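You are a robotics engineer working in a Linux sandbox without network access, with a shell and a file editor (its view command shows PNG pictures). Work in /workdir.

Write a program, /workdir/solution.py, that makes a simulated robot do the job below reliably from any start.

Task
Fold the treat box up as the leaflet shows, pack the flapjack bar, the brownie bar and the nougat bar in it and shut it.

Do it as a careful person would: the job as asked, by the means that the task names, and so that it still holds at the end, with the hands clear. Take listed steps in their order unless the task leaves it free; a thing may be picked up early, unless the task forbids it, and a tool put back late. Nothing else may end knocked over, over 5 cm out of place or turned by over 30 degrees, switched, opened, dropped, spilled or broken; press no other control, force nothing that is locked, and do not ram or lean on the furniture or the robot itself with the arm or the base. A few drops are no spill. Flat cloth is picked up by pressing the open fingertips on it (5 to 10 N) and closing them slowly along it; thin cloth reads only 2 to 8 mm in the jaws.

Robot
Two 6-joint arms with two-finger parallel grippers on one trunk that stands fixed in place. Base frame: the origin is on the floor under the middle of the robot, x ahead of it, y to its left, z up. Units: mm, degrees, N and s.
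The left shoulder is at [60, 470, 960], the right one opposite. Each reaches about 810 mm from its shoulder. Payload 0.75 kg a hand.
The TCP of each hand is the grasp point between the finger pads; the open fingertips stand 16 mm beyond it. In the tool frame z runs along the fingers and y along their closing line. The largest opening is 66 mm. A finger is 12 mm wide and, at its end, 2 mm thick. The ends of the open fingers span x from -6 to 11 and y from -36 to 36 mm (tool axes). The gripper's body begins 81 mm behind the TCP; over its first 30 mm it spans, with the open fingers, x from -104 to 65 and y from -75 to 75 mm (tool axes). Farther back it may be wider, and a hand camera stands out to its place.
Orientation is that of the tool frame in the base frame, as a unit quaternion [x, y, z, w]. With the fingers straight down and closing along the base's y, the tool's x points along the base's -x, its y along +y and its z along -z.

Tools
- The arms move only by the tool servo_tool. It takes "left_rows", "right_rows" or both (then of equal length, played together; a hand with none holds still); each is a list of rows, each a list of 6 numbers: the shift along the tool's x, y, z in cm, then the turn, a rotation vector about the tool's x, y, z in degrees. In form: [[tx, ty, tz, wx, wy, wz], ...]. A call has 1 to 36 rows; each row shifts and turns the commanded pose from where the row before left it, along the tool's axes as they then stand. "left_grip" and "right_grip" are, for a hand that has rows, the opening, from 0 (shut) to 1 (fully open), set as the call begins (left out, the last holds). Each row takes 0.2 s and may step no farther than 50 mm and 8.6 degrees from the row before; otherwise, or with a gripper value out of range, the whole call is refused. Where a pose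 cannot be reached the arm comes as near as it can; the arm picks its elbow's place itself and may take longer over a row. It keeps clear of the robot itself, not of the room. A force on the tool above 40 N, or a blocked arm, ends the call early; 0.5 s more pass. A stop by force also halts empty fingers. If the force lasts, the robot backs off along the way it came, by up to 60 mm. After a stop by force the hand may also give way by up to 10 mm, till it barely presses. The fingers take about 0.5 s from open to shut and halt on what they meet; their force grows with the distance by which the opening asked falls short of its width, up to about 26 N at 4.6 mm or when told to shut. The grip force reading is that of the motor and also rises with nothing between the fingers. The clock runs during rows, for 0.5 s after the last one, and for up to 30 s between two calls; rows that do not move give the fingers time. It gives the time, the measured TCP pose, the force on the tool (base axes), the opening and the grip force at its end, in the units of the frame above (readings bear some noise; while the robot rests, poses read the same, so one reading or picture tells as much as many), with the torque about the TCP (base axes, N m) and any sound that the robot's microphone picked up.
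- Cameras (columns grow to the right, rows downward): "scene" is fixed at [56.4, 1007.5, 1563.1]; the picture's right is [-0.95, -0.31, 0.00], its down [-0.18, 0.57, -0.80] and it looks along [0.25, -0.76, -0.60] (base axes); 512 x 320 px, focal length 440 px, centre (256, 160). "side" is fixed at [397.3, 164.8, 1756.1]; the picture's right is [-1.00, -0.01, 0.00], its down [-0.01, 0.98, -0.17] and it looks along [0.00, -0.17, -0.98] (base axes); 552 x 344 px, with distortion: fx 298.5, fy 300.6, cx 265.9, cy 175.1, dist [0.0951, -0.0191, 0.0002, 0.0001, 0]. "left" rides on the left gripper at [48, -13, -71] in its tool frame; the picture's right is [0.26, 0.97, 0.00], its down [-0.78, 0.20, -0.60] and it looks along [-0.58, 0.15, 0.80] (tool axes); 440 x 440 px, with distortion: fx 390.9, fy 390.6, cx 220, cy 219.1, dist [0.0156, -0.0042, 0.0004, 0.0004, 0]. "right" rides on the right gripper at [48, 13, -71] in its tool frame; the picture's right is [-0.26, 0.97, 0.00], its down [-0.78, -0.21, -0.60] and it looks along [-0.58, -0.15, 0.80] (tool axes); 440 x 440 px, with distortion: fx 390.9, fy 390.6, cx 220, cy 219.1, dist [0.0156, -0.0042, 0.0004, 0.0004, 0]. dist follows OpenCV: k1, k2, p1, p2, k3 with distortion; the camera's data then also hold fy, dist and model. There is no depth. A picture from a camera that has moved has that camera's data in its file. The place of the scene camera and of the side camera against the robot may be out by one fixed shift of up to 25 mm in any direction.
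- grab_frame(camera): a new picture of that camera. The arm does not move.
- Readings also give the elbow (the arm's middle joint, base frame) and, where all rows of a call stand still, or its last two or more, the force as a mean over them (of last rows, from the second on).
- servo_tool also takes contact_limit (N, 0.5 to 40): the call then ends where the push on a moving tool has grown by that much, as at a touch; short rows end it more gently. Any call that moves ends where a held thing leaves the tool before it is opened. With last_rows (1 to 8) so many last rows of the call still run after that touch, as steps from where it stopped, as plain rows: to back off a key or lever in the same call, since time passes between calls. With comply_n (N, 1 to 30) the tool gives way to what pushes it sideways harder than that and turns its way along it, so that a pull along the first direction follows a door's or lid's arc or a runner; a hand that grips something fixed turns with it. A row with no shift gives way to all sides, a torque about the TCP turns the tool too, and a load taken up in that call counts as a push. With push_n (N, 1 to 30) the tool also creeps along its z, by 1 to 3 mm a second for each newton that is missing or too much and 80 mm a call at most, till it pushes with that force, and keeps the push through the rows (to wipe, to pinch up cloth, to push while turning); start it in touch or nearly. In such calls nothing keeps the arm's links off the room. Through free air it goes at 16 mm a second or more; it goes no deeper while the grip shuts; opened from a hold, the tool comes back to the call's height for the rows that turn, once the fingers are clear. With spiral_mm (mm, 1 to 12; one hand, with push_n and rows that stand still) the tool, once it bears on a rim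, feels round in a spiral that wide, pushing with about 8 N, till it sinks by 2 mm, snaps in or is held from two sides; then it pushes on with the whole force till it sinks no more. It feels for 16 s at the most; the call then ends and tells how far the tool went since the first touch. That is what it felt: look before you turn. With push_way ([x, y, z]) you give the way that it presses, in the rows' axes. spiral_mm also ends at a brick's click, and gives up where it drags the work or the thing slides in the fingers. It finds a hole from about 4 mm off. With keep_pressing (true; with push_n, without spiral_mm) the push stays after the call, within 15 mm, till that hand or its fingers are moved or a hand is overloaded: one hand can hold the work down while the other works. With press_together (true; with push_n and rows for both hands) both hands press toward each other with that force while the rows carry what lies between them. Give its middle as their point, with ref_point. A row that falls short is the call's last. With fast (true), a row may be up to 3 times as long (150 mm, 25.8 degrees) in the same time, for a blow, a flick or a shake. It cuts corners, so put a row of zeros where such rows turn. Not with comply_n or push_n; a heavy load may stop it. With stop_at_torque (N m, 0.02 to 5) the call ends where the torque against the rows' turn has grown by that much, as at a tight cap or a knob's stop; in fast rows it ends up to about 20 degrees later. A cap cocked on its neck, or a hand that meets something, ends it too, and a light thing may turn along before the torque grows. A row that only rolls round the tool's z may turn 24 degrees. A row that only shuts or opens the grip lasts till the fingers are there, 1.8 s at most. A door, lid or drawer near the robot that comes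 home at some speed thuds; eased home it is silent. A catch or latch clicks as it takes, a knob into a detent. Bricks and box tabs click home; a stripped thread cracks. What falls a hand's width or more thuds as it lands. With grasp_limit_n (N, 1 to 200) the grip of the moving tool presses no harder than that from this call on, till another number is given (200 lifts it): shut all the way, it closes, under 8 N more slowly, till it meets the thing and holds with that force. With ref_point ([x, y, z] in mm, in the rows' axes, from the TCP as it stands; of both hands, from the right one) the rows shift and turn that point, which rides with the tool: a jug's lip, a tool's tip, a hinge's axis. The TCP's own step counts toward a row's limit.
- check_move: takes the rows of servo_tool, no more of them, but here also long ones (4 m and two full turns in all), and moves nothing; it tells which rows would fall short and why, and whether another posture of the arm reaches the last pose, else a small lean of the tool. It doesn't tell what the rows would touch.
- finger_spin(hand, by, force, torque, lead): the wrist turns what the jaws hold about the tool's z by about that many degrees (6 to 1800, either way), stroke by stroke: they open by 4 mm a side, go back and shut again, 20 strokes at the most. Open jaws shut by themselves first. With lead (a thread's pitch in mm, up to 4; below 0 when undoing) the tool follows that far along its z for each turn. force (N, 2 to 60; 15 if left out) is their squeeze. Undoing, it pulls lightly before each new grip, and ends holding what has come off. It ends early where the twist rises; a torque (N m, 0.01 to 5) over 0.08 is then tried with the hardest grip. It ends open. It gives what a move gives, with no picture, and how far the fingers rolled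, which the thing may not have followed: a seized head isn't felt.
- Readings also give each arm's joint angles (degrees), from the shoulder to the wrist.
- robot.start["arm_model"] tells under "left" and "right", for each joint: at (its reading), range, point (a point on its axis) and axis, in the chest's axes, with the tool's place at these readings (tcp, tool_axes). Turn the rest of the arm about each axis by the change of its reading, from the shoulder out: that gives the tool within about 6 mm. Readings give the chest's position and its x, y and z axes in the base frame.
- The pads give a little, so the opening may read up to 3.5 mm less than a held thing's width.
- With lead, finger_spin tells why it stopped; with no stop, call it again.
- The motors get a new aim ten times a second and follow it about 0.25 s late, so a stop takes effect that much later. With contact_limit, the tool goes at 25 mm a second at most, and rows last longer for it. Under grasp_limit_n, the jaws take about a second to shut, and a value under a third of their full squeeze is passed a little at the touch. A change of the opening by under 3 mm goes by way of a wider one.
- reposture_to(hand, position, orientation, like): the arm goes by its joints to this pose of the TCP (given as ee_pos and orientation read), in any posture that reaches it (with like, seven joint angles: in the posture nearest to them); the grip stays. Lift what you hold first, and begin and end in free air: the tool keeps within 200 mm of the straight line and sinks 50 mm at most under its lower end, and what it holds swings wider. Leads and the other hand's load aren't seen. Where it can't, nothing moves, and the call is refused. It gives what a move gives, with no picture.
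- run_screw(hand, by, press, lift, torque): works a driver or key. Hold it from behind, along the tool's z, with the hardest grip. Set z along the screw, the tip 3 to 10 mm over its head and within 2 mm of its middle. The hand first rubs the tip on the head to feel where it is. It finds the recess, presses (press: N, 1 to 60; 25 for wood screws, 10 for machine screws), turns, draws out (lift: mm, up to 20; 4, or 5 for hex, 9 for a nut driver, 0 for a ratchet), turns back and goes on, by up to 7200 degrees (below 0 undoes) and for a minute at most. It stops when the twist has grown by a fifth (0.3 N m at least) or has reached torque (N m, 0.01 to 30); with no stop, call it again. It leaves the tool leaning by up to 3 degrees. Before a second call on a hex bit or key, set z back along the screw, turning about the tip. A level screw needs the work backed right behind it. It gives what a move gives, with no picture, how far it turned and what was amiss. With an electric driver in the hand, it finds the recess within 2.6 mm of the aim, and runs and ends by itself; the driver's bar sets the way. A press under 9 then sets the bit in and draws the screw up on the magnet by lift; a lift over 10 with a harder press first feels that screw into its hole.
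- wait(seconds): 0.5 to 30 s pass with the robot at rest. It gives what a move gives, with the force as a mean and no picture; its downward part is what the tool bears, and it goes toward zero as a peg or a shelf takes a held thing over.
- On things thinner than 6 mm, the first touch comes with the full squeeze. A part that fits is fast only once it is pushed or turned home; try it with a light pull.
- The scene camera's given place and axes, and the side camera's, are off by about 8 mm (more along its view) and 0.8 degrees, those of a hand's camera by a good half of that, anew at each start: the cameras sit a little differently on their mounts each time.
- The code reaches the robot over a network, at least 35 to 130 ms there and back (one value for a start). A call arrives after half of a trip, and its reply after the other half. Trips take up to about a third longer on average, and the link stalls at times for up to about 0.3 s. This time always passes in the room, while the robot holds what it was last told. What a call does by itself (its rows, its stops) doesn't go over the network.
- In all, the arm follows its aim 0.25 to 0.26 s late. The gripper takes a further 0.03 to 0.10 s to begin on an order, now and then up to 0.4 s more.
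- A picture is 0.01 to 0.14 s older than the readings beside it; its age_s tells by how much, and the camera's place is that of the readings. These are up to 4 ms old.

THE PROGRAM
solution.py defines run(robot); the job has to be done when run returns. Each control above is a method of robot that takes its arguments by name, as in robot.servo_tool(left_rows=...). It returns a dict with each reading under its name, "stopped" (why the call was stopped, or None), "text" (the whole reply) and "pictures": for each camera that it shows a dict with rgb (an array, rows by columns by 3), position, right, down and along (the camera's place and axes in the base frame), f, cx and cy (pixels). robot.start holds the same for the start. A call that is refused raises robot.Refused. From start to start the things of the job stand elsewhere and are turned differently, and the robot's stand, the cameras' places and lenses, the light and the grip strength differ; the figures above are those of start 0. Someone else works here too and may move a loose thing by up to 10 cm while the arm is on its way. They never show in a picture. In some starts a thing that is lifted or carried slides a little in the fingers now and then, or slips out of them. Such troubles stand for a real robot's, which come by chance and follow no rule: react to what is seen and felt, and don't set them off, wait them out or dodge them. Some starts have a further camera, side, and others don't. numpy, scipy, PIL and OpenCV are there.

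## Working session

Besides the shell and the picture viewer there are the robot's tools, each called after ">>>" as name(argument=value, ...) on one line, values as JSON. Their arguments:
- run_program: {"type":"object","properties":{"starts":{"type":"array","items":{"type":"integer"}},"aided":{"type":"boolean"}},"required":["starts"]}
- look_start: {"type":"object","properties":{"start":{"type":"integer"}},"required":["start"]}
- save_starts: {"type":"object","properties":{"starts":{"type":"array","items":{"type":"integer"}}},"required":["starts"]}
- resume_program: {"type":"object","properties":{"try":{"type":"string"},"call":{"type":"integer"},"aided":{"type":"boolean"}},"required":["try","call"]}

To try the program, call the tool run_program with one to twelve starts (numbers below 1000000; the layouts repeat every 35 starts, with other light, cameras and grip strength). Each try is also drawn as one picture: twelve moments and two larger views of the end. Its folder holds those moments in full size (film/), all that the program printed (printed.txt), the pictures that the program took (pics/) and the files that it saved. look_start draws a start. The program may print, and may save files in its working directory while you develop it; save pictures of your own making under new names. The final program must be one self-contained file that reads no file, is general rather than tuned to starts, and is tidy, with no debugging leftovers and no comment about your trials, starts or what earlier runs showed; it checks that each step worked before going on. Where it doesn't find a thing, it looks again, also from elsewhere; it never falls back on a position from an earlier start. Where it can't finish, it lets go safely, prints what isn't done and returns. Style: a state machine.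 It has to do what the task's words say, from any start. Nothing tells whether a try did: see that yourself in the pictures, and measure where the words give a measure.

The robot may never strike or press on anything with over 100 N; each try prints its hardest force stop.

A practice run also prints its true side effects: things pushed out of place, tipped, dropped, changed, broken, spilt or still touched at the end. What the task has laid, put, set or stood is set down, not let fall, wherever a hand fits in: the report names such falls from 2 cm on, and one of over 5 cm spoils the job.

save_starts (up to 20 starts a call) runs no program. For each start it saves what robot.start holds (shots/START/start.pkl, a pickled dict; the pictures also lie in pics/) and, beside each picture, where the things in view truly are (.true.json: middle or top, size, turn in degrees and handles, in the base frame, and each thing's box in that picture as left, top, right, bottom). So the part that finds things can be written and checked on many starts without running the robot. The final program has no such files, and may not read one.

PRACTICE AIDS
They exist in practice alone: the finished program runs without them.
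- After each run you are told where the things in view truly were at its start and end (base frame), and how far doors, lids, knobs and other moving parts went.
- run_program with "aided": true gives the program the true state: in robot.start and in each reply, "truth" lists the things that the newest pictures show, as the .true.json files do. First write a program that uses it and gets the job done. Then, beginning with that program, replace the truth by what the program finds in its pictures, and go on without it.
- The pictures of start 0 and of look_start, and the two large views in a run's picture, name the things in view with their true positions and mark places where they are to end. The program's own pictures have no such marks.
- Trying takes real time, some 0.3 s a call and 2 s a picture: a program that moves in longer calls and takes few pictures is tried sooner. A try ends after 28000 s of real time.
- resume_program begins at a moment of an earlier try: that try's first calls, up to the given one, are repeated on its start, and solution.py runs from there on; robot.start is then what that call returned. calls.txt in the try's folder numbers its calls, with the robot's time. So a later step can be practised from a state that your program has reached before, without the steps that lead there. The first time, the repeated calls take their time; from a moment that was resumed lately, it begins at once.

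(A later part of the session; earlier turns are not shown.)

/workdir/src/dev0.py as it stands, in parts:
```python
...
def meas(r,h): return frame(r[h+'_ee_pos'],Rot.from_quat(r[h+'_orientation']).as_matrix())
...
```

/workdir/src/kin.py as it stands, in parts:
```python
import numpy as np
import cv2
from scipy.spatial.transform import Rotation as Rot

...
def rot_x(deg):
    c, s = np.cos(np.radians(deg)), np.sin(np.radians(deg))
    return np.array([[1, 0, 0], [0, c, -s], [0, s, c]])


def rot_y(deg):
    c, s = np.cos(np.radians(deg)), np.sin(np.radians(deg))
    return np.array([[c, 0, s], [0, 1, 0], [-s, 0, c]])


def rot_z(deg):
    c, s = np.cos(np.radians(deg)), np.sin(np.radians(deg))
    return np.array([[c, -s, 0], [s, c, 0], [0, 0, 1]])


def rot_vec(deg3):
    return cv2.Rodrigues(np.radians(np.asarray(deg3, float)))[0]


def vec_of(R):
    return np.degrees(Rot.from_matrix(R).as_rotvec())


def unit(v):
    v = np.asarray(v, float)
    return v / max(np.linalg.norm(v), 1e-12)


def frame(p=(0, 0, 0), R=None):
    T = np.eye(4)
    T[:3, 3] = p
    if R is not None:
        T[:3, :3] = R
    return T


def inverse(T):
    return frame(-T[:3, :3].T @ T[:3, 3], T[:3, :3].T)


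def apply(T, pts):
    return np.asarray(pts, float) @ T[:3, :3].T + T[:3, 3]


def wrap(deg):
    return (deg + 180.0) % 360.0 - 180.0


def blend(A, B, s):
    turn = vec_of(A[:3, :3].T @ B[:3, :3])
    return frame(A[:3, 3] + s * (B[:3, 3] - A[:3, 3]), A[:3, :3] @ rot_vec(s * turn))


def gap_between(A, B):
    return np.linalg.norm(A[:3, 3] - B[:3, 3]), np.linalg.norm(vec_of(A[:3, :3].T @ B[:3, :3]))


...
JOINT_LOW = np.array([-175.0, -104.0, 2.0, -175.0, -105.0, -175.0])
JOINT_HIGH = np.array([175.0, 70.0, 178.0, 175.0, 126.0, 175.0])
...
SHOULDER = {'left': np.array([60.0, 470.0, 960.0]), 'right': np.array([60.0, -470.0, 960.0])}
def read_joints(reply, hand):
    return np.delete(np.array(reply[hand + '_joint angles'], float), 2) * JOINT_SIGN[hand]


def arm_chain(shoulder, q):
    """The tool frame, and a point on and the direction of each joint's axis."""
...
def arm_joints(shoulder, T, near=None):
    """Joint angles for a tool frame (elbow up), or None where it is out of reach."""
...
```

View /workdir/tmp/a.png

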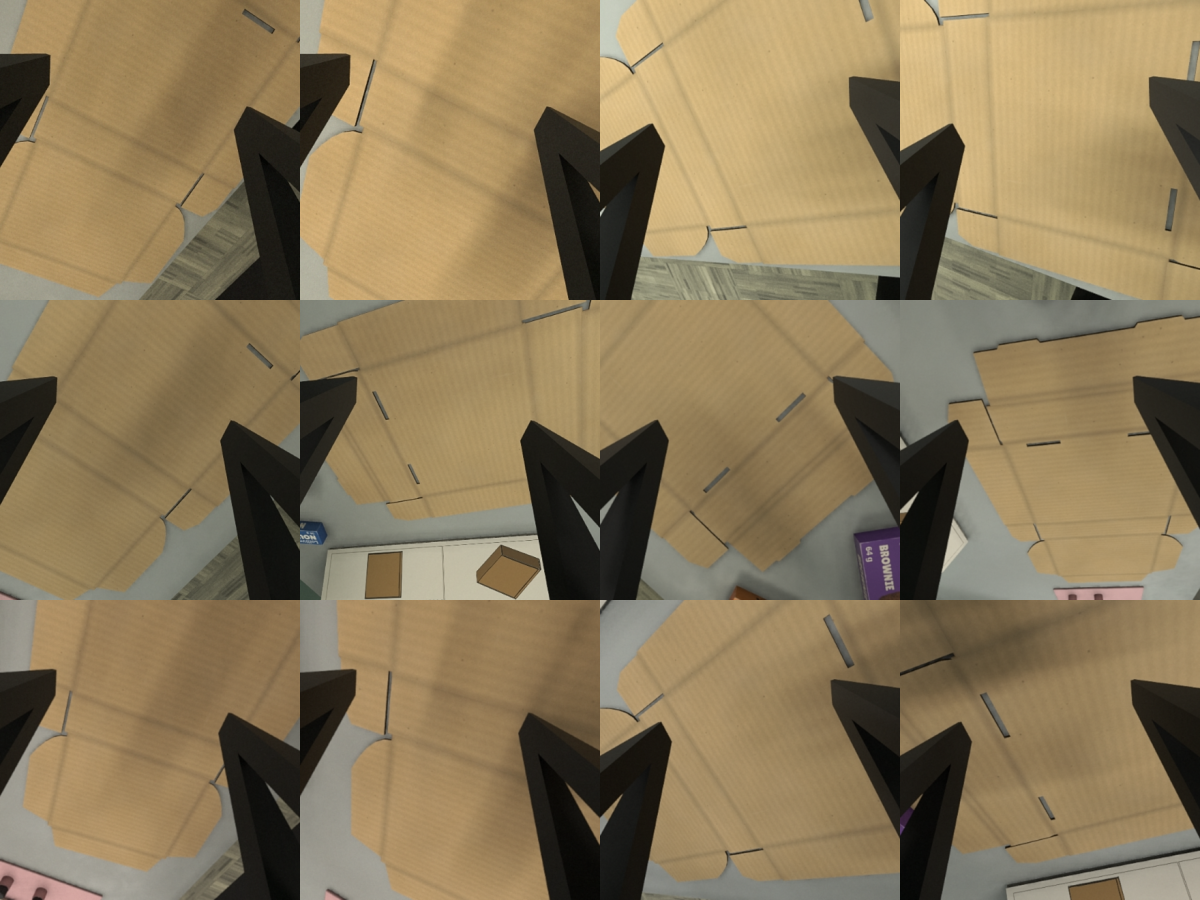

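```bash
cd /workdir && cat > t8.py <<'E'
import sys; sys.path.insert(0,'src')
from dev0 import *
np.set_printoptions(suppress=True,linewidth=200,precision=2)
for s in (4,27,33):
    log=pickle.load(open(f'runs/004_start{s}/log.pkl','rb'))
    for h in SHOULDER:
        D=[];prev=None;way=np.zeros(6)
        for e in log:
            if e['kind']!='move' or e['hand']!=h: continue
            q=read_joints(e['r'],h)
            for T in e['path']:
                c=arm_joints(SHOULDER[h],T,q)
                if c is None: continue
                if prev is not None: way=np.clip(way+(c-prev)/[.3,.9,.6,.3,.3,.3],-1,1)
                prev=c
            tool,P,A=arm_chain(SHOULDER[h],q)
            g=np.array([sum(m*np.cross(A[j],x-P[j])[2] for m,x in [(0.8*(j<2),P[2]),(.6*(j<3),(P[2]+P[3])/2),(.9,(P[3]+tool[:3,3])/2)]) for j in range(6)])*-9.81/1000
            D.append((c-q,way.copy(),g))
        d,w,g=[np.array(x) for x in zip(*D)]
        ok=(np.abs(d).max(1)<3)
        for j in range(6):
            m=ok&(abs(w[:,j])>.99)
            for nm,X in [('c+w',np.c_[w[:,j]*0+1,w[:,j]])]+([('g+w',np.c_[g[:,j],w[:,j]]),('all',np.c_[w[:,j]*0+1,g[:,j],w[:,j],w[:,j]*abs(g[:,j])])] if j in(1,2) else []):
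                x=np.linalg.lstsq(X[m],d[m,j],rcond=None)[0]; print(s,h[0],j,nm,x,'%.2f'%(X[m]@x-d[m,j]).std(),end=' | ')
            if j in (1,2,5): print()
print(g[:,1].min(),g[:,1].max())
E
python3 t8.py
```

```text
4 l 0 c+w [0.   0.12] 0.22 | 4 l 1 c+w [0.04 0.5 ] 0.38 | 4 l 1 g+w [-0.01  0.53] 0.37 | 4 l 1 all [ 1.43 -0.2   0.83 -0.01] 0.19 | 
4 l 2 c+w [-0.41  0.36] 0.55 | 4 l 2 g+w [-0.12  0.35] 0.56 | 4 l 2 all [-1.89  0.47  0.03  0.12] 0.54 | 
4 l 3 c+w [ 0.47 -0.13] 0.59 | 4 l 4 c+w [0.27 0.07] 0.34 | 4 l 5 c+w [-0.04  0.23] 0.59 | 
4 r 0 c+w [-0.1   0.17] 0.12 | 4 r 1 c+w [-0.56  0.51] 0.40 | 4 r 1 g+w [-0.08  0.59] 0.30 | 4 r 1 all [ 2.19 -0.33  1.65 -0.1 ] 0.15 | 
4 r 2 c+w [0.3  0.27] 0.42 | 4 r 2 g+w [0.09 0.27] 0.41 | 4 r 2 all [-0.94  0.36 -2.58  0.81] 0.39 | 
4 r 3 c+w [0.85 0.05] 0.32 | 4 r 4 c+w [-0.25  0.09] 0.32 | 4 r 5 c+w [-0.33  0.22] 0.27 | 
27 l 0 c+w [-0.15  0.16] 0.32 | 27 l 1 c+w [0.02 0.73] 0.30 | 27 l 1 g+w [0.   0.73] 0.30 | 27 l 1 all [-0.04 -0.01 -0.27  0.13] 0.23 | 
27 l 2 c+w [-0.38  0.71] 0.46 | 27 l 2 g+w [-0.12  0.71] 0.46 | 27 l 2 all [ 2.4  -0.84  1.26 -0.18] 0.44 | 
27 l 3 c+w [ 0.33 -0.01] 0.23 | 27 l 4 c+w [0.31 0.23] 0.32 | 27 l 5 c+w [-0.34  0.24] 0.48 | 
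27 r 0 c+w [-0.06  0.29] 0.16 | 27 r 1 c+w [-0.82  0.46] 0.51 | 27 r 1 g+w [-0.1   0.56] 0.39 | 27 r 1 all [ 1.91 -0.32  1.17 -0.05] 0.29 | 
27 r 2 c+w [0.42 0.22] 0.60 | 27 r 2 g+w [0.12 0.22] 0.61 | 27 r 2 all [ 1.35 -0.26 -1.33  0.44] 0.59 | 
27 r 3 c+w [0.92 0.21] 0.33 | 27 r 4 c+w [-0.54 -0.08] 0.34 | 27 r 5 c+w [-0.29  0.39] 0.29 | 
33 l 0 c+w [0.12 0.23] 0.18 | 33 l 1 c+w [-0.08  0.58] 0.31 | 33 l 1 g+w [-0.02  0.62] 0.30 | 33 l 1 all [ 1.39 -0.2   0.99 -0.02] 0.21 | 
33 l 2 c+w [0.05 0.44] 0.43 | 33 l 2 g+w [0.02 0.44] 0.42 | 33 l 2 all [-1.    0.32  1.47 -0.32] 0.40 | 
33 l 3 c+w [0.05 0.  ] 0.35 | 33 l 4 c+w [-0.06  0.13] 0.25 | 33 l 5 c+w [-0.02  0.33] 0.37 | 
33 r 0 c+w [0.   0.19] 0.16 | 33 r 1 c+w [-0.52  0.57] 0.39 | 33 r 1 g+w [-0.07  0.62] 0.31 | 33 r 1 all [ 1.16 -0.21  0.22  0.06] 0.18 | 
33 r 2 c+w [0.23 0.27] 0.49 | 33 r 2 g+w [0.07 0.27] 0.50 | 33 r 2 all [ 0.56 -0.09 -1.25  0.44] 0.49 | 
33 r 3 c+w [0.18 0.15] 0.22 | 33 r 4 c+w [-0.2   0.01] 0.34 | 33 r 5 c+w [-0.03  0.35] 0.29 | 
3.147281402218127 10.030057149103595
```

```bash
cd /workdir && cat > t8.py <<'E'
import sys; sys.path.insert(0,'src')
from dev0 import *
np.set_printoptions(suppress=True,linewidth=200,precision=2)
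for s in (4,27,33):
    log=pickle.load(open(f'runs/004_start{s}/log.pkl','rb')); st=pickle.load(open(f'shots/{s}/start.pkl','rb'))
    for h in SHOULDER:
        D=[];prev=None;way=np.zeros(6); p0=np.array(st[h+'_ee_pos'])
        for e in log:
            if e['kind']!='move' or e['hand']!=h: continue
            if e['r']['stopped']: print('stop'); break
            q=read_joints(e['r'],h)
            for T in e['path']:
                c=arm_joints(SHOULDER[h],T,q)
                if c is None: continue
                if prev is not None: way=np.clip(way+(c-prev)/[.3,.9,.6,.3,.3,.3],-1,1)
                prev=c
            tool,P,A=arm_chain(SHOULDER[h],q)
            g=np.array([sum(m*np.cross(A[j],x-P[j])[2] for m,x in [(0.8*(j<2),P[2]),(.6*(j<3),(P[2]+P[3])/2),(.9,(P[3]+tool[:3,3])/2)]) for j in range(6)])*-9.81/1000
            J=np.r_[np.radians(np.cross(A,p0-P)).T,A.T]
            if np.abs(c-q).max()<3: D.append((c-q,np.c_[np.linalg.inv(J),np.diag(way),np.diag(g)[:,1:5],np.diag(way*(abs(g)-[0,7,3.5,0,0,0]))[:,1:3]]))
        y=np.concatenate([d[0] for d in D]); X=np.concatenate([d[1] for d in D])
        for n in (12,16,18):
            x=np.linalg.lstsq(X[:,:n],y,rcond=None)[0]; print(s,h[0],x[:6],x[6:12],x[12:]*10,'res',(X[:,:n]@x-y).reshape(-1,6).std(0))
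        print('    start tilt',vec_of(meas(st,h)[:3,:3]@rot_y(180)))
E
python3 t8.py
```

```text
4 l [ 0.02  0.25 -1.43  0.68  0.21 -0.34] [0.14 0.46 0.49 0.08 0.07 0.35] [] res [0.16 0.34 0.36 0.29 0.26 0.27]
4 l [ 0.08  0.35 -8.93  1.3   0.96 -0.28] [0.16 0.62 0.48 0.14 0.11 0.34] [-1.08 -2.17 -1.49  1.03] res [0.11 0.22 0.3  0.25 0.24 0.29]
4 l [-0.01  0.43 -8.95  1.31  0.97 -0.28] [0.16 0.62 0.54 0.13 0.11 0.33] [-1.14 -2.25 -1.74  0.8   0.74  1.63] res [0.11 0.19 0.3  0.25 0.24 0.29]
    start tilt [ 1.26  0.8  -0.23]
4 r [-0.86 -0.93 -0.15  0.57  0.45  0.11] [0.09 0.62 0.36 0.04 0.1  0.15] [] res [0.15 0.29 0.26 0.34 0.21 0.27]
4 r [-0.64 -0.96 -8.58 -0.36  1.34  0.03] [0.15 0.78 0.41 0.05 0.14 0.23] [-1.39 -1.71 -1.58 -2.47] res [0.11 0.15 0.22 0.14 0.17 0.2 ]
4 r [-0.75 -1.02 -8.08 -0.32  1.3   0.02] [0.14 0.73 0.4  0.05 0.13 0.23] [-1.34 -1.67 -1.01 -3.    0.42  5.42] res [0.11 0.14 0.2  0.14 0.17 0.2 ]
    start tilt [-0.46  1.15  0.23]
27 l [-0.28 -0.53 -0.6   0.42  0.06  0.05] [0.19 0.64 0.68 0.09 0.2  0.25] [] res [0.25 0.28 0.37 0.27 0.3  0.34]
27 l [  0.01  -0.51 -10.88   1.14   0.87   0.06] [0.24 0.78 0.67 0.12 0.2  0.31] [-1.6  -0.44 -5.03 -0.22] res [0.17 0.23 0.38 0.18 0.31 0.25]
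27 l [ -0.03  -0.49 -10.3    1.1    0.83   0.08] [0.24 0.73 0.6  0.12 0.19 0.31] [-1.58 -0.55 -4.59 -0.43  1.01 -3.5 ] res [0.17 0.18 0.37 0.18 0.31 0.25]
    start tilt [ 1.26  0.8  -0.34]
27 r [-0.81 -1.54  0.33  0.84  0.29  0.08] [ 0.2   0.61  0.3   0.17 -0.11  0.27] [] res [0.14 0.37 0.54 0.31 0.32 0.26]
27 r [ 0.29 -0.57 -6.39 -0.01  1.02  0.02] [ 0.26  0.71  0.31  0.17 -0.07  0.35] [-1.3  -0.91 -4.12 -6.81] res [0.13 0.31 0.54 0.18 0.32 0.23]
27 r [ 0.09 -0.69 -5.91  0.03  0.99  0.01] [ 0.25  0.62  0.32  0.17 -0.08  0.35] [-1.26 -0.95 -3.91 -7.06  0.66  0.96] res [0.13 0.29 0.54 0.18 0.32 0.22]
    start tilt [-0.46  1.15  0.23]
33 l [-0.    1.3  -1.17  0.27  0.23  0.  ] [0.22 0.57 0.59 0.06 0.11 0.34] [] res [0.18 0.28 0.37 0.26 0.28 0.29]
33 l [-0.69  1.95 -8.45  0.93  1.02  0.09] [0.23 0.71 0.6  0.17 0.13 0.36] [-0.97 -2.03  0.48 -2.24] res [0.18 0.21 0.33 0.2  0.28 0.28]
33 l [-0.68  1.93 -8.47  0.93  1.02  0.1 ] [0.23 0.7  0.53 0.17 0.13 0.36] [-1.02 -2.09  0.56 -2.3   0.46 -2.04] res [0.18 0.21 0.32 0.2  0.28 0.28]
    start tilt [ 1.03  0.8  -0.23]
33 r [-0.95 -0.73  1.6   0.17  0.05  0.1 ] [0.16 0.62 0.37 0.13 0.03 0.33] [] res [0.2  0.32 0.42 0.27 0.32 0.32]
33 r [-0.56 -0.69 -8.51 -0.91  1.    0.05] [0.21 0.74 0.41 0.11 0.09 0.4 ] [-1.62 -1.31  0.32 -0.21] res [0.13 0.22 0.4  0.13 0.32 0.23]
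33 r [-0.75 -0.81 -7.77 -0.85  0.95  0.03] [0.21 0.6  0.43 0.11 0.09 0.4 ] [-1.55 -1.36  0.75 -0.22  1.08  3.69] res [0.13 0.16 0.39 0.12 0.32 0.24]
    start tilt [-0.8   0.92  0.34]
```

```bash
cd /workdir && cat > src/motion.py <<'E'
from kin import *

# ---------------------------------------------------------------- arms

TABLE = 740.0
FULL_GAP = 66.0
TIP = np.array([3.5, 0.0, 16.4])                              # between the fingertips, tool frame
STIFFNESS = np.array([86.0, 305.0, 300.0, 80.0, 88.0, 20.0])  # N m per radian
NO_FORCE = (0.0, 0.0, 0.0)


class Trouble(Exception):
    """A step cannot go on as planned."""


def gravity_load(tool, points, axes):
    """Torque (N m) that the arm's own weight puts on each joint."""
    masses = [(2, 0.8, points[2]), (3, 0.6, (points[2] + points[3]) / 2), (6, 0.9, (points[3] + tool[:3, 3]) / 2)]
    return sum(-0.00981 * kg * np.cross(axes, place - points)[:, 2] * (np.arange(6) < joints)
               for joints, kg, place in masses)


class Arm:
    """One soft arm: its readings, its commanded pose and what has been learnt of its errors."""

    def __init__(self, name, reply):
        self.name = name
        self.shoulder = SHOULDER[name]
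        self.errors = np.zeros(15)      # shoulder shift, joint offsets, camera shift, camera turn
        self.lag = np.array([0.2, 0.72, 0.48, 0.13, 0.1, 0.33])   # degrees that a joint trails its aim
        self.sag = np.array([0.0, 0.13, 0.15, 0.2, 0.2, 0.0])     # degrees per N m of the arm's weight
        self.doubt = np.diag(np.r_[np.zeros(6), 0.05, 0.1, 0.14, 0.05, 0.05, 0.05, 0, 0.03, 0.05, 0.15, 0.15, 0] ** 2)
        self.read(reply)
        self.opening = self.gap
        self.restart()

    def read(self, reply):
        q = read_joints(reply, self.name)
        tool, points, axes = arm_chain(self.shoulder, q)
        miss = np.array(reply[self.name + '_ee_pos']) - tool[:3, 3]
        J = np.radians(np.cross(axes[:3], tool[:3, 3] - points[:3])).T
        q[:3] += 0.6 * np.linalg.solve(J.T @ J + np.eye(3), J.T @ miss)
        self.q = q
        self.gap = reply[self.name + '_finger_gap']
        self.squeeze = reply[self.name + '_grip_force']

    def restart(self):
        """Guess the commanded pose from the readings, as at the start or after a stop."""
        self.aim = self.q - self.sag * gravity_load(*arm_chain(self.shoulder, self.q))
        self.commanded = arm_chain(self.shoulder, self.aim)[0]
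        self.pivot = self.commanded[:3, 3].copy()
        self.doubt[:6], self.doubt[:, :6] = 0, 0
        self.doubt[:6, :6] = np.diag([3.0, 3.0, 4.0, 0.5, 0.5, 0.5]) ** 2
        self.goal, self.goal_q = self.pose, self.q.copy()
        self.way, self.force, self.trim = np.zeros(6), np.zeros(3), np.zeros(3)

    def chain(self, q, errors=None):
        """Where the arm truly is at these readings."""
        errors = self.errors if errors is None else errors
        return arm_chain(self.shoulder + errors[:3], q + errors[3:9])

    @property
    def pose(self):
        return self.chain(self.q)[0]

    def joints_for(self, T):
        """The readings at which the tool truly is at T, or None."""
        q = arm_joints(self.shoulder + self.errors[:3], T)
        if q is None:
            return None
        q = q - self.errors[3:9]
        q[5] = wrap(q[5])
        return None if (q < JOINT_LOW).any() or (q > JOINT_HIGH).any() else q

    def rows_to(self, T, force):
        """Rows that bring the tool to T while its tips press with that force."""
        q = self.joints_for(frame(self.trim) @ T)
        if q is None:
            raise Trouble('the %s arm cannot reach %s' % (self.name, np.round(T[:3, 3])))
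        self.way = np.clip(self.way + (q - self.goal_q) / 0.05, -1, 1)
        self.goal, self.goal_q, self.force = T, q, np.asarray(force, float)
        tool, points, axes = arm_chain(self.shoulder, q)
        torque = np.cross(axes, apply(tool, TIP) - points) @ self.force / 1000
        self.aim = q + np.degrees(torque / STIFFNESS) + self.lag * self.way - self.sag * gravity_load(tool, points, axes)
        begin = self.commanded
        target = arm_chain(self.shoulder, np.clip(self.aim, JOINT_LOW + 0.3, JOINT_HIGH - 0.3))[0]
        far, turn = gap_between(begin, target)
        parts, rows = int(max(far / 49, turn / 8.5)) + 1, []
        for i in range(parts):
            there = blend(begin, target, (i + 1) / parts)
            step = inverse(self.commanded) @ there
            self.commanded = there
            rows.append([float(v) for v in np.r_[step[:3, 3] / 10, vec_of(step[:3, :3])]])
        return rows

    def learn(self):
        """After a move through free air: refine the commanded pose, the joints' lag and their sag."""
        tool, points, axes = arm_chain(self.shoulder, self.q)
        J = np.r_[np.radians(np.cross(axes, tool[:3, 3] - points)).T, axes.T]
        carried = np.eye(6)
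        carried[:3, 3:] = np.radians(np.cross(np.eye(3), tool[:3, 3] - self.pivot)).T
        H = np.c_[carried, -J * self.way, J * gravity_load(tool, points, axes)]
        miss = J @ (self.q - self.goal_q)
        spread = H @ self.doubt @ H.T + np.diag([1.0, 1.0, 1.0, 0.4, 0.4, 0.4]) ** 2
        if miss @ np.linalg.solve(spread, miss) > 60:
            return
        gain = np.linalg.solve(spread, H @ self.doubt).T
        change = gain @ miss
        self.doubt -= gain @ H @ self.doubt
        self.doubt[:6, :6] += np.diag([0.1, 0.1, 0.1, 0.01, 0.01, 0.01]) ** 2
        self.commanded = frame(self.pivot + change[:3], rot_vec(change[3:6])) @ frame(-self.pivot) @ self.commanded
        self.lag += change[6:12]
        self.sag += change[12:]


# ---------------------------------------------------------------- the hand's shape

def hand_axes(along, closing):
    """The tool's axes with the fingers pointing along one direction and closing along another."""
    z = unit(along)
    y = unit(np.asarray(closing, float) - z * np.dot(closing, z))
    return np.array([np.cross(y, z), y, z]).T


def finger_corners(side, gap, back=0.0):
    """Corners (tool frame) of a finger's section so far behind its tip."""
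    return np.array([[x, side * (gap / 2 + y), TIP[2] - back]
                     for x in (-1.3 - 0.38 * back, 8.4 + 0.3 * back) for y in (0.096 * back, 2.5 + 0.42 * back)])


def tip_pose(place, R, side=0, gap=0.0):
    """The tool pose with the lowest corner of a fingertip (side 0: of both) at the height of a place, right over it."""
    corners = np.concatenate([finger_corners(s, gap) for s in ((side,) if side else (1, -1))]) @ R.T
    middle = R @ (TIP + [0, side * gap / 2, 0])
    return frame(np.asarray(place, float) - [middle[0], middle[1], corners[:, 2].min()], R)


HAND_BALLS = np.array([[0, 57, -99, 18], [0, -57, -99, 18], [0, 25, -103, 24], [0, -25, -103, 24],
                       [-80, 0, -105, 27], [-45, 0, -115, 24], [50, 13, -82, 17], [50, -13, -82, 17],
                       [0, 0, -55, 28], [0, 0, -140, 36], [0, 0, -175, 34]], float)


def arm_balls(arm, q):
    """Balls (centres, radii) that hold the hand, but for its fingertips, and the forearm."""
    tool, points, _ = arm.chain(q)
    forearm = points[3] + np.linspace(0, 1, 7)[:, None] * (points[2] - points[3])
    return np.r_[apply(tool, HAND_BALLS[:, :3]), forearm], np.r_[HAND_BALLS[:, 3], np.full(7, 34.0)]
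E
cat > src/boxmodel.py <<'E'
from motion import *

# ---------------------------------------------------------------- the box
# Box frame: origin in the middle of the base's card, x toward the right side, y toward the lid.

CARD = 3.0


def mirrored(outline):
    return [(-x, y) for x, y in outline[::-1]]


def both_halves(half):
    return half + mirrored(half)


def box_panels():
    """For each panel of the flat blank: its parent, its hinge (x toward the parent) and its outline."""
    panels = {'base': (None, (0, 0), 0, both_halves([(96.5, -86.6), (96.5, 86.6)])),
              'front wall': ('base', (0, -86.6), 90, both_halves([(98, -134.6), (98, -86.6)])),
              'wall top': ('front wall', (0, -134.6), 90, both_halves([(93.7, -141.4), (93.7, -134.6)])),
              'inner wall': ('wall top', (0, -141.4), 90, both_halves(
                  [(35.3, -187.5), (37, -190.5), (69, -190.5), (70.7, -187.5), (90.7, -187.5), (93.3, -141.4)])),
              'back wall': ('base', (0, 86.6), -90, both_halves([(96.5, 86.6), (96.5, 134.7)])),
              'lid': ('back wall', (0, 134.7), -90, both_halves([(91.9, 134.7), (91.9, 297.7)])),
              'lid flap': ('lid', (0, 297.7), -90, both_halves([(88, 297.7), (77, 337.5)]))}
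    for hand, s in (('right', 1), ('left', -1)):
        for name, parent, (x, y), heading, outline in (
                ('side', 'base', (96.5, 0), 90 + 90 * s, [(96.5, -84), (144.7, -84), (144.7, 84), (96.5, 84)]),
                ('front ear', hand + ' side', (121.2, -83.2), 90,
                 [(99.7, -143.2), (132.7, -143.2), (142.7, -123.2), (142.7, -83.2), (99.7, -83.2)]),
                ('back ear', hand + ' side', (121.2, 83.2), -90,
                 [(99.7, 83.2), (142.7, 83.2), (142.7, 118.3), (132.7, 138.3), (99.7, 138.3)]),
                ('lid wing', 'lid', (91.9, 230), 90 + 90 * s,
                 [(91.9, 141), (98.5, 142.5), (110, 149.5), (122, 166), (132, 186), (132, 275), (91.9, 291)])):
            panels[hand + ' ' + name] = (parent, (s * x, y), heading, outline if s > 0 else mirrored(outline))
    return {name: Panel(parent, frame([*hinge, 0], rot_z(heading)), np.c_[np.array(outline, float), np.zeros(len(outline))])
            for name, (parent, hinge, heading, outline) in panels.items()}


Panel = namedtuple('Panel', 'parent hinge outline')
PANELS = box_panels()
CREASES = list(PANELS)[1:]


def panel_frames(pose, angles):
    """For each panel, the frame that takes its flat outline to where it is."""
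    frames = {'base': pose}
    for name in CREASES:
        parent, hinge, _ = PANELS[name]
        frames[name] = frames[parent] @ hinge @ frame(R=rot_y(angles[name])) @ inverse(hinge)
    return frames


def panel_length(name):
    return -apply(inverse(PANELS[name].hinge), PANELS[name].outline)[:, 0].min()


class Box:
    """Where the box is thought to lie and how far each crease is folded."""

    def __init__(self):
        self.place = np.zeros(3)        # x, y and turn
        self.angles = dict.fromkeys(CREASES, 0.0)

    @property
    def pose(self):
        return frame([self.place[0], self.place[1], TABLE + CARD / 2], rot_z(self.place[2]))

    def hinge(self, name):
        return panel_frames(self.pose, self.angles)[PANELS[name].parent] @ PANELS[name].hinge
E
sed -i 's/^import numpy as np/from collections import namedtuple\nfrom itertools import product\n\nimport numpy as np/' src/kin.py
cat > src/rig.py <<'E'
from boxmodel import *

# ---------------------------------------------------------------- moving

CRUISE = TABLE + 95.0       # height of the fingertips on the way from place to place


def lifted(T, by):
    return frame([0, 0, by]) @ T


class Rig:
    """Both arms, and what they have to keep clear of."""

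    def __init__(self, robot):
        self.robot = robot
        self.left, self.right = self.arms = [Arm(name, robot.start) for name in ('left', 'right')]
        self.leaflet = np.zeros((0, 3))     # points on the leaflet's face
        self.sounds = ''

    def other(self, arm):
        return self.right if arm is self.left else self.left

    def take(self, reply):
        for arm in self.arms:
            arm.read(reply)

    def wait(self, seconds):
        while seconds > 0.4:
            self.take(self.robot.wait(seconds=float(np.clip(seconds, 0.5, 30))))
            seconds -= 30

    def play(self, arm, poses, forces, gap=None, **options):
        """Go through the poses, a row each. Tells whether the arm got through without a stop."""
        if any(arm.joints_for(frame(arm.trim) @ T) is None for T in poses):
            raise Trouble('the %s arm cannot reach %s' % (arm.name, np.round(poses[-1][:3, 3])))
        if gap is not None:
            arm.opening = float(np.clip(gap, 0, FULL_GAP))
            options[arm.name + '_grip'] = arm.opening / FULL_GAP
        rows = [row for T, force in zip(poses, forces) for row in arm.rows_to(T, force)]
        for i in range(0, len(rows), 36):
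            reply = self.robot.servo_tool(**{arm.name + '_rows': rows[i:i + 36]}, **options)
            self.take(reply)
            if reply['stopped']:
                arm.restart()
                return False
        return True

    def move(self, arm, *targets, step=25.0, turn=7.0, force=NO_FORCE, still=0, **options):
        """Go in straight lines through the targets, the push of the fingertips changing to the force given."""
        poses, last = [], arm.goal
        for T in targets:
            far, angle = gap_between(last, T)
            parts = int(max(far / step, angle / turn) - 1e-6) + 1
            poses += [blend(last, T, (i + 1) / parts) for i in range(parts)]
            last = T
        change = np.asarray(force, float) - arm.force
        ramp = int(np.linalg.norm(change) / 8) + 1
        poses += [last] * (max(ramp - len(poses), 0) + still)
        return self.play(arm, poses, [arm.force + change * min(1, (i + 1) / ramp) for i in range(len(poses))], **options)

    def settle(self, arm, within=0.8):
        """In free air: work off what the tool lacks of its goal."""
        for _ in range(3):
            lack = apply(arm.goal, TIP) - apply(arm.pose, TIP)
            if not within < np.linalg.norm(lack) < 10:
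                return
            arm.trim = arm.trim + 0.8 * lack
            self.move(arm)

    def room(self, arm, q, beside=None):
        """How far the hand and forearm keep from the table, the stand, the leaflet and the other arm."""
        centres, radii = arm_balls(arm, q)
        gaps = [centres[:, 2] - TABLE - CARD, np.hypot(np.maximum(centres[:, 0] - 200, 0), np.maximum(centres[:, 2] - 835, 0))]
        if len(self.leaflet):
            gaps.append(cdist(centres, self.leaflet).min(1) - 10)
        if beside is not None:
            others, sizes = arm_balls(self.other(arm), beside)
            gaps.append((cdist(centres, others) - sizes).min(1) - 12)
        return (np.min(gaps, 0) - radii).min()

    def strain(self, arm, poses, beside=None):
        """How near a run of poses comes to the arm's limits and to obstacles: 0 is easy, inf is impossible."""
        worst, last = 0.0, None
        for T in poses:
            q = arm.joints_for(T)
            if q is None or (last is not None and np.abs(q - last).max() > 100):
                return np.inf
            margins = np.array([(67 - q[1]) / 8, (q[2] - 22) / 15, (q[4] - 10) / 20, (122 - q[4]) / 10,
                                (150 - abs(q[3])) / 40, (170 - abs(q[5])) / 25, self.room(arm, q, beside) / 15])
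            if margins.min() < 0:
                return np.inf
            worst, last = max(worst, (np.maximum(1 - margins, 0) ** 2).sum()), q
        return worst

    def travel(self, arm, T, gap=None, height=CRUISE):
        """Go up, across by the joints and down to T."""
        arm.trim = np.zeros(3)
        ends = [lifted(X, max(height - apply(X, TIP)[2], 0)) for X in (arm.goal, T)]
        begin, end = [arm.joints_for(X) for X in ends]
        if begin is None or end is None:
            raise Trouble('the %s arm has no way to %s' % (arm.name, np.round(T[:3, 3])))
        parts = int(np.max(np.abs(end - begin) / [4, 5, 5, 7, 7, 7])) + 1
        way = [arm.chain(begin + (end - begin) * (i + 1) / parts)[0] for i in range(parts)]
        way = [lifted(X, max(height - apply(X, TIP)[2], 0)) for X in way]
        if gap is not None and abs(gap - arm.opening) > 1 and gap_between(arm.goal, ends[0])[0] > 30:
            self.move(arm, ends[0])
        if not self.move(arm, ends[0], *way, T, step=45, turn=8, gap=gap):
            raise Trouble('the %s arm met something on its way' % arm.name)
        arm.learn()

    def park(self, arm, height=CRUISE):
        side = np.sign(arm.shoulder[1])
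        self.travel(arm, arm.chain(np.array([-side * 12.0, 5, 85, 0, 75, 0]))[0], FULL_GAP, height)
E
sed -i 's/^from scipy.spatial.transform/from scipy.spatial.distance import cdist\nfrom scipy.spatial.transform/' src/kin.py
cat > src/fold.py <<'E'
from rig import *

# ---------------------------------------------------------------- folding a crease with one hand

PRESS = (0.0, 0.0, -30.0)
MOST_LEAN = 50.0


class Crease:
    """A hand astride a crease that lies on the table.

    One fingertip (the anchor) presses on the card beside the crease. The other takes the panel
    along as the hand leans over the anchor and closes.
    """

    def __init__(self, arm, hinge, length, along, side, tilts):
        self.arm, self.length, self.side, self.tilts, self.along = arm, length, side, tilts, along
        self.hinge = hinge @ frame([0, along, 0])

    def pose(self, anchor, lean, gap, height=0.0):
        tilt = np.interp(lean, [0, MOST_LEAN], self.tilts)
        R = rot_y(lean) @ rot_x(tilt) @ hand_axes([0, 0, -1], [self.side, 0, 0])
        return self.hinge @ tip_pose([anchor, 0, CARD / 2 + height], R, self.side, gap)

    def anchor_now(self):
        return apply(inverse(self.hinge) @ self.arm.pose, TIP + [0, self.side * self.arm.gap / 2, 0])

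    def seen_from_anchor(self, anchor, lean, angle):
        """For points on the panel's outer face: how far across the jaws and how far up the fingers they lie."""
        face = np.c_[-np.linspace(0, self.length, 50), np.zeros(50), np.full(50, -CARD / 2)] @ rot_y(angle).T
        local = (face - [anchor, 0, CARD / 2 + 2.5 * np.sin(np.radians(max(lean, 0)))]) @ rot_y(lean)
        return -local[:, 0], local[:, 2]

    def gap_for(self, anchor, lean, angle):
        across, depth = self.seen_from_anchor(anchor, lean, angle)
        return (across - 0.096 * depth)[depth >= min(0, depth.max())].max()

    def lean_for(self, anchor, angle, depth):
        leans = np.linspace(MOST_LEAN, 0, 26)
        return np.interp(depth, [self.seen_from_anchor(anchor, lean, angle)[1][-1] for lean in leans], leans)


def choose_crease(rig, hinge, length, spots, anchor, leans=(0, 25, MOST_LEAN)):
    """The arm, the spot along the hinge and the tilt of the hand that suit best."""
    tilts = (0, 10, -10, 20, -20, 30, -30)
    options = sorted(product(tilts, tilts, spots, rig.arms, (1, -1)), key=lambda o: o[0] ** 2 + 0.5 * o[1] ** 2)
    best, least = None, np.inf
    for first, last, along, arm, side in options:
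        cost = (first ** 2 + 0.5 * last ** 2) / 600
        if cost >= least:
            break
        crease = Crease(arm, hinge, length, along, side, (first, last))
        cost += rig.strain(arm, [crease.pose(anchor, lean, 60 - 0.8 * lean) for lean in leans])
        if cost < least:
            cost += abs(arm.joints_for(crease.pose(anchor, 0, 60))[5]) / 2000 + abs(along) / 2000
        if cost < least:
            best, least = crease, cost
    if best is None:
        raise Trouble('no hand can get astride the crease')
    return best


def peel(rig, crease, lean=MOST_LEAN, hold=4.0):
    """Raise a panel that lies flat: one fingertip presses beside the crease, the other rubs up its edge."""
    arm, length = crease.arm, crease.length
    anchor = FULL_GAP - length - 4.5
    level = -np.degrees(CARD / FULL_GAP)
    rig.travel(arm, crease.pose(anchor, level, FULL_GAP, 10), FULL_GAP)
    rig.settle(arm)
    rig.move(arm, crease.pose(anchor, level, FULL_GAP), step=5)
    rig.move(arm, force=PRESS)
    rig.note('pressed', arm)
    rig.move(arm, crease.pose(anchor, level, FULL_GAP - 5), force=PRESS, gap=0, grasp_limit_n=13, still=4)
    rig.note('shut', arm)
    if not length < arm.gap < FULL_GAP - 0.5:
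        release(rig, arm)
        return False
    span = arm.gap + 1.0
    anchor = span - length
    crease.hinge = crease.hinge @ frame([*(crease.anchor_now()[:2] - [anchor, 0]), 0])
    leans = np.arange(0, lean + 1, 2.5)
    sines = anchor * np.sin(np.radians(leans - level))
    gaps = anchor * np.cos(np.radians(leans - level)) + np.sqrt(length ** 2 - sines ** 2) - 1.0
    rig.move(arm, *[crease.pose(anchor, a, g) for a, g in zip(leans, gaps)], force=PRESS)
    rig.note('peeled %.1f' % gaps[-1], arm)
    held = arm.gap > length - 8
    if held:
        rig.wait(hold)
        rig.note('held', arm)
    release(rig, arm)
    return held


def release(rig, arm):
    rig.move(arm, force=(0, 0, -6))
    rig.move(arm, arm.goal @ frame([0, 0, -12]), gap=min(arm.gap + 8, FULL_GAP), grasp_limit_n=200)
    rig.move(arm, lifted(arm.goal, 30) @ frame([0, 0, -35]), gap=FULL_GAP)
    rig.note('released', arm)


def overfold(rig, crease, angle, top, hold):
    """Fold a panel that stands at some angle on to a greater one, and hold it there so that the crease sets."""
    arm = crease.arm
    anchor = min(FULL_GAP - 5.5 - crease.length * np.cos(np.radians(min(angle, 90))), 42)
    depth = min(crease.seen_from_anchor(anchor, 4, angle)[1][-1], crease.length - 0.7 * anchor - 4)
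    lean = crease.lean_for(anchor, angle, depth)
    while lean > 4 and crease.gap_for(anchor, lean, angle) > FULL_GAP - 5:
        lean -= 1
    gap = min(crease.gap_for(anchor, lean, angle) + 8, FULL_GAP)
    begin = crease.pose(anchor, lean, gap)
    rig.travel(arm, begin @ frame([0, 0, -45]), gap)
    rig.settle(arm)
    rig.move(arm, begin, step=12)
    rig.move(arm, force=PRESS)
    rig.note('pressed c %.0f depth %.0f' % (anchor, depth), arm)
    for a in np.linspace(angle, top, int((top - angle) / 20) + 2)[1:]:
        lean = min(crease.lean_for(anchor, a, depth), lean + 16)
        gap = crease.gap_for(anchor, lean, a)
        rig.move(arm, crease.pose(anchor, lean, gap), force=PRESS, gap=gap - a / 40, turn=8)
        rig.note('to %.0f lean %.0f gap %.1f c %.1f' % (a, lean, gap, crease.anchor_now()[0]), arm)
    rig.wait(hold)
    rig.note('held', arm)
    back = 0.55 * top
    lean = crease.lean_for(anchor, back, depth)
    gap = min(crease.gap_for(anchor, lean, back) + 8, FULL_GAP)
    rig.move(arm, crease.pose(anchor, lean, gap), force=(0, 0, -20), gap=gap)
    rig.move(arm)
    rig.move(arm, arm.goal @ frame([0, 0, -50]))
    rig.note('released', arm)
E
cat > src/dev2.py <<'E'
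"dev harness: logging, truth, checkpoints"
import pickle,copy,time,traceback,os
from rig import *
np.set_printoptions(suppress=True,linewidth=200,precision=1)
SH={'left side':'L','right side':'R','left front ear':'LF','right front ear':'RF','left back ear':'LB','right back ear':'RB','front wall':'F','wall top':'T','inner wall':'I','back wall':'B','lid':'lid','left lid wing':'LW','right lid wing':'RW','lid flap':'flap'}
class Spy:
    def __init__(s,robot):
        s.robot=robot; s.start=robot.start; s.Refused=robot.Refused; s.n=0; s.T={}; s.f=open('out.txt','w'); s.last=s.start; s.upd(s.start)
    def upd(s,r):
        s.seen={t['name']:t for t in r.get('truth',[])}; s.T.update(s.seen)
    def p(s,*a): print(*a,file=s.f,flush=True)
    def __getattr__(s,name):
        f=getattr(s.robot,name)
        def g(**k):
            r=f(**k); s.n+=1; s.upd(r)
            if name!='grab_frame':
                s.last=r
                extra=[l for l in r['text'].split('\n') if not l.startswith(('left','right','chest','clock'))]
                if extra and name!='wait': s.p('   !!',s.n,extra)
            return r
        return g
    def state(s,names=None):
        t=s.seen.get('treat box')
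        return ('%s %d%s '%([int(v) for v in t['centre'][:2]],t['yaw'],' tilt%s'%t['tilt'] if t['tilt'] else '') if t else '')+' '.join('%s=%.0f'%(v,s.seen['treat box '+k]['now']) for k,v in SH.items() if 'treat box '+k in s.seen and (abs(s.seen['treat box '+k]['now'])>1.5 if names is None else k in names))
def note(rig,tag,arm=None):
    s=rig.robot
    s.p(s.n,tag,*(['e',apply(arm.pose,TIP)-apply(arm.goal,TIP),'g %.1f/%.0f'%(arm.gap,arm.squeeze),'F',np.round(s.last[arm.name+'_ft_force']).astype(int)] if arm else []),s.state(getattr(rig,'watch',None)))
Rig.note=note
def truth_box(spy,box,cam='side'):
    from scipy.optimize import least_squares
    if cam: spy.grab_frame(camera=cam)
    for k in SH:
        if 'treat box '+k in spy.seen: box.angles[k]=spy.seen['treat box '+k]['now']
    t=spy.T['treat box']; x0=np.array([*t['centre'][:2],t['yaw']])
    def res(x):
        box.place=x; F=panel_frames(box.pose,box.angles)
        return np.concatenate([x-x0]+[apply(F[k],(PANELS[k].outline.min(0)+PANELS[k].outline.max(0))/2)[:2]-spy.seen['treat box '+k]['centre'][:2] for k in SH if 'treat box '+k in spy.seen])
    box.place=least_squares(res,x0,loss='cauchy').x
def save(rig,*things):
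    r=rig.robot; rig.robot=None; pickle.dump((rig,things),open('state%d.pkl'%r.n,'wb')); rig.robot=r; r.p('## checkpoint',r.n)
def load(spy,run,n):
    rig,things=pickle.load(open('/workdir/runs/%s/state%d.pkl'%(run,n),'rb')); rig.robot=spy; spy.n=n; return (rig,*things)
CAL={27:([-8.25,2.32,-1.28,1.26,-.4,.22,-3.65,-2.28,-2.0],[4.61,-2.75,-1.19,-.36,-.18,-.02,1.74,.9,1.7]),4:([-6.03,-1.29,-1.7,.92,-.24,-.1,-2.32,-1.01,-1.9],[-2.84,.27,-.04,.84,.24,-.2,-2.62,-.82,.2])}
E
cat > solution.py <<'E'
import sys; sys.path.insert(0,'/workdir/src')
from fold import *
from dev2 import *
def run(robot):
    spy=Spy(robot); rig=Rig(spy); box=Box(); truth_box(spy,box,None)
    s=27 if box.place[0]>440 else 4
    for a,c in zip(rig.arms,CAL[s]): a.errors[:9]=c; a.restart()
    for a in rig.arms: rig.park(a); rig.note('parked',a)
    for name,spots,tops in [('left side',(0,60,-60),[(140,10)] if s==27 else [(140,60)]),('right side',(0,60,-60),[(120,2),(150,10)]),('left lid wing',(0,),[(160,10)]),('right lid wing',(0,30),[(160,30)]),('lid flap',(0,50,-50),[(120,2),(170,30)])]:
        rig.watch=[name]; truth_box(spy,box)
        c=choose_crease(rig,box.hinge(name),panel_length(name),spots,15)
        spy.p('==',name,c.arm.name,c.along,c.side,c.tilts)
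        peel(rig,c)
        for top,hold in tops:
            truth_box(spy,box); old=c.arm
            c=choose_crease(rig,box.hinge(name),panel_length(name),spots,30)
            if c.arm is not old: rig.park(old)
            if box.angles[name]>15: overfold(rig,c,box.angles[name],top,hold)
        rig.park(c.arm); save(rig,box)
E
```

```text
(no output)
```

>>> run_program(starts=[4,27], aided=true)

```text
start 4: the program ran to its end; ended at 319 s after 144 calls; force stops 4, the hardest at 46 N; side effects: none; picture: runs/017_start4/film.png
truly, at the start (base frame, mm): treat box middle [401.0, 48.0, 741.0], turned 4.0 degrees; flapjack bar middle [337.0, -173.0, 752.0], turned 42.0 degrees; treat box inside top [401.0, 50.0, 743.0], turned 4.0 degrees; brownie bar middle [468.0, -188.0, 752.0], turned 67.0 degrees; nougat bar middle [657.0, -158.0, 749.0], turned 159.0 degrees; treat box left side middle [280.0, 40.0, 741.0], turned to 0.0 degrees (shut 90.0, open 0.0); treat box left back ear middle [273.0, 150.0, 741.0], turned to 0.0 degrees (shut 90.0, open 0.0); treat box back wall middle [394.0, 159.0, 741.0], turned to 0.0 degrees (shut 90.0, open 0.0); treat box inner wall middle [412.0, -116.0, 741.0], turned to -0.0 degrees (shut 90.0, open 0.0); treat box front wall middle [408.0, -62.0, 742.0], turned to 0.0 degrees (shut 90.0, open 0.0); treat box left front ear middle [288.0, -72.0, 741.0], turned to -0.0 degrees (shut 90.0, open 0.0); treat box wall top middle [410.0, -90.0, 742.0], turned to -0.0 degrees (shut 90.0, open 0.0); treat box left lid wing middle [276.0, 260.0, 741.0], turned to 0.0 degrees (shut 90.0, open 0.0); treat box lid middle [386.0, 264.0, 741.0], turned to 0.0 degrees (shut 90.0, open 0.0); treat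 box right side middle [521.0, 56.0, 741.0], turned to -0.0 degrees (shut 90.0, open 0.0); treat box right back ear middle [514.0, 166.0, 741.0], turned to 0.0 degrees (shut 90.0, open 0.0)
truly, at the end (base frame, mm): treat box middle [423.0, 15.0, 742.0], turned 2.0 degrees; flapjack bar middle [346.0, -196.0, 752.0], turned 26.0 degrees; treat box inside top [423.0, 17.0, 743.0], turned 2.0 degrees; brownie bar middle [477.0, -244.0, 750.0], turned 52.0 degrees; nougat bar middle [657.0, -158.0, 749.0], turned 159.0 degrees; treat box lid flap middle [412.0, 315.0, 761.0], turned to 82.0 degrees (shut 90.0, open 0.0); treat box right lid wing middle [525.0, 238.0, 746.0], turned to 14.9 degrees (shut 90.0, open 0.0); thumb screw middle [465.0, 565.0, 763.0], turned 90.0 degrees; thumb screw middle [525.0, 565.0, 763.0], turned 90.0 degrees; treat box lid middle [415.0, 231.0, 741.0], turned to 0.1 degrees (shut 90.0, open 0.0); treat box left lid wing middle [319.0, 231.0, 760.0], turned to 77.0 degrees (shut 90.0, open 0.0); treat box inner wall middle [429.0, -150.0, 742.0], turned to -0.1 degrees (shut 90.0, open 0.0); treat box right back ear middle [539.0, 129.0, 743.0], turned to 0.2 degrees (shut 90.0, open 0.0); parts pad middle [465.0, 640.0, 750.0], turned -90.0 degrees; treat box wall top middle [428.0, -123.0, 742.0], turned to -0.1 degrees (shut 90.0, open 0.0); treat box back wall middle [419.0, 126.0, 742.0], turned to -0.1 degrees (shut 90.0, open 0.0)
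truly, parts that move: treat box left side turns from 90 (shut) to 0 (open) degrees: 0 at the start, 0 to 53.1 on the way, 28.5 at the end; treat box left back ear turns from 90 (shut) to 0 (open) degrees: 0 at the start, 0 to 0.1 on the way, 0 at the end; treat box back wall turns from 90 (shut) to 0 (open) degrees: 0 at the start, -0.3 to 0.4 on the way, -0.1 at the end; treat box inner wall turns from 90 (shut) to 0 (open) degrees: -0 at the start, -0.1 to -0 on the way, -0.1 at the end; treat box front wall turns from 90 (shut) to 0 (open) degrees: 0 at the start, -0.1 to 0.1 on the way, 0 at the end; treat box left front ear turns from 90 (shut) to 0 (open) degrees: -0 at the start, -0 to -0 on the way, -0 at the end; treat box wall top turns from 90 (shut) to 0 (open) degrees: -0 at the start, -0.1 to -0 on the way, -0.1 at the end; treat box left lid wing turns from 90 (shut) to 0 (open) degrees: 0 at the start, 0 to 144.4 on the way, 77 at the end

start 27: the program crashed; ended at 75 s after 36 calls; force stops 1, the hardest at 46 N; side effects: none; picture: runs/017_start27/film.png
truly, at the start (base frame, mm): treat box middle [447.0, 51.0, 741.0], turned 0.0 degrees; flapjack bar middle [320.0, -190.0, 750.0], turned -71.0 degrees; treat box inside top [447.0, 52.0, 743.0], turned 0.0 degrees; brownie bar middle [450.0, -221.0, 750.0], turned -124.0 degrees; nougat bar middle [565.0, -273.0, 749.0], turned -108.0 degrees; treat box left side middle [326.0, 51.0, 741.0], turned to 0.0 degrees (shut 90.0, open 0.0); treat box left front ear middle [325.0, -61.0, 741.0], turned to -0.0 degrees (shut 90.0, open 0.0); treat box front wall middle [446.0, -60.0, 741.0], turned to -0.0 degrees (shut 90.0, open 0.0); treat box wall top middle [446.0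, -88.0, 741.0], turned to -0.0 degrees (shut 90.0, open 0.0); treat box left back ear middle [327.0, 161.0, 741.0], turned to 0.0 degrees (shut 90.0, open 0.0); treat box inner wall middle [446.0, -114.0, 741.0], turned to 0.0 degrees (shut 90.0, open 0.0); treat box back wall middle [447.0, 161.0, 741.0], turned to -0.0 degrees (shut 90.0, open 0.0); treat box right side middle [567.0, 50.0, 741.0], turned to 0.0 degrees (shut 90.0, open 0.0); treat box right front ear middle [566.0, -63.0, 741.0], turned to -0.0 degrees (shut 90.0, open 0.0); treat box left lid wing middle [337.0, 271.0, 741.0], turned to 0.0 degrees (shut 90.0, open 0.0); treat box right back ear middle [568.0, 160.0, 741.0], turned to 0.0 degrees (shut 90.0, open 0.0)
truly, at the end (base frame, mm): treat box middle [481.0, 66.0, 742.0], turned -6.0 degrees; flapjack bar middle [320.0, -190.0, 750.0], turned -71.0 degrees; treat box inside top [481.0, 67.0, 743.0], turned -6.0 degrees; brownie bar middle [450.0, -221.0, 750.0], turned -124.0 degrees; nougat bar middle [565.0, -273.0, 749.0], turned -108.0 degrees; thumb screw middle [465.0, 465.0, 763.0], turned 90.0 degrees; thumb screw middle [525.0, 465.0, 763.0], turned 90.0 degrees; treat box lid flap middle [512.0, 381.0, 742.0], turned to 0.2 degrees (shut 90.0, open 0.0); treat box lid middle [502.0, 281.0, 742.0], turned to -0.0 degrees (shut 90.0, open 0.0); treat box left lid wing middle [392.0, 295.0, 742.0], turned to 0.1 degrees (shut 90.0, open 0.0); parts pad middle [465.0, 540.0, 750.0], turned -90.0 degrees; treat box right lid wing middle [612.0, 273.0, 742.0], turned to 0.1 degrees (shut 90.0, open 0.0); camera cover middle [493.0, 570.0, 755.0], turned -90.0 degrees; treat box left back ear middle [390.0, 185.0, 765.0], turned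 to -1.1 degrees (shut 90.0, open 0.0); face plate middle [390.0, 570.0, 761.0], turned -90.0 degrees; treat box back wall middle [492.0, 176.0, 742.0], turned to 0.1 degrees (shut 90.0, open 0.0)
truly, parts that move: treat box left side turns from 90 (shut) to 0 (open) degrees: 0 at the start, 0 to 134.5 on the way, 89.9 at the end; treat box left front ear turns from 90 (shut) to 0 (open) degrees: -0 at the start, -1.3 to -0 on the way, -1 at the end; treat box front wall turns from 90 (shut) to 0 (open) degrees: -0 at the start, -0 to 0.8 on the way, 0.7 at the end; treat box wall top turns from 90 (shut) to 0 (open) degrees: -0 at the start, -0.1 to -0 on the way, -0.1 at the end; treat box left back ear turns from 90 (shut) to 0 (open) degrees: 0 at the start, -1.1 to 0.1 on the way, -1.1 at the end; treat box inner wall turns from 90 (shut) to 0 (open) degrees: 0 at the start, -0.1 to 0 on the way, -0.1 at the end; treat box back wall turns from 90 (shut) to 0 (open) degrees: -0 at the start, -0.8 to 0.3 on the way, 0.1 at the end; treat box right side turns from 90 (shut) to 0 (open) degrees: 0 at the start, 0 to 0.3 on the way, 0.3 at the end
Traceback (most recent call last):
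  File "solution.py", line 11, in run
    c=choose_crease(rig,box.hinge(name),panel_length(name),spots,15)
  File "/workdir/src/fold.py", line 59, in choose_crease
    raise Trouble('no hand can get astride the crease')
motion.Trouble: no hand can get astride the crease
```

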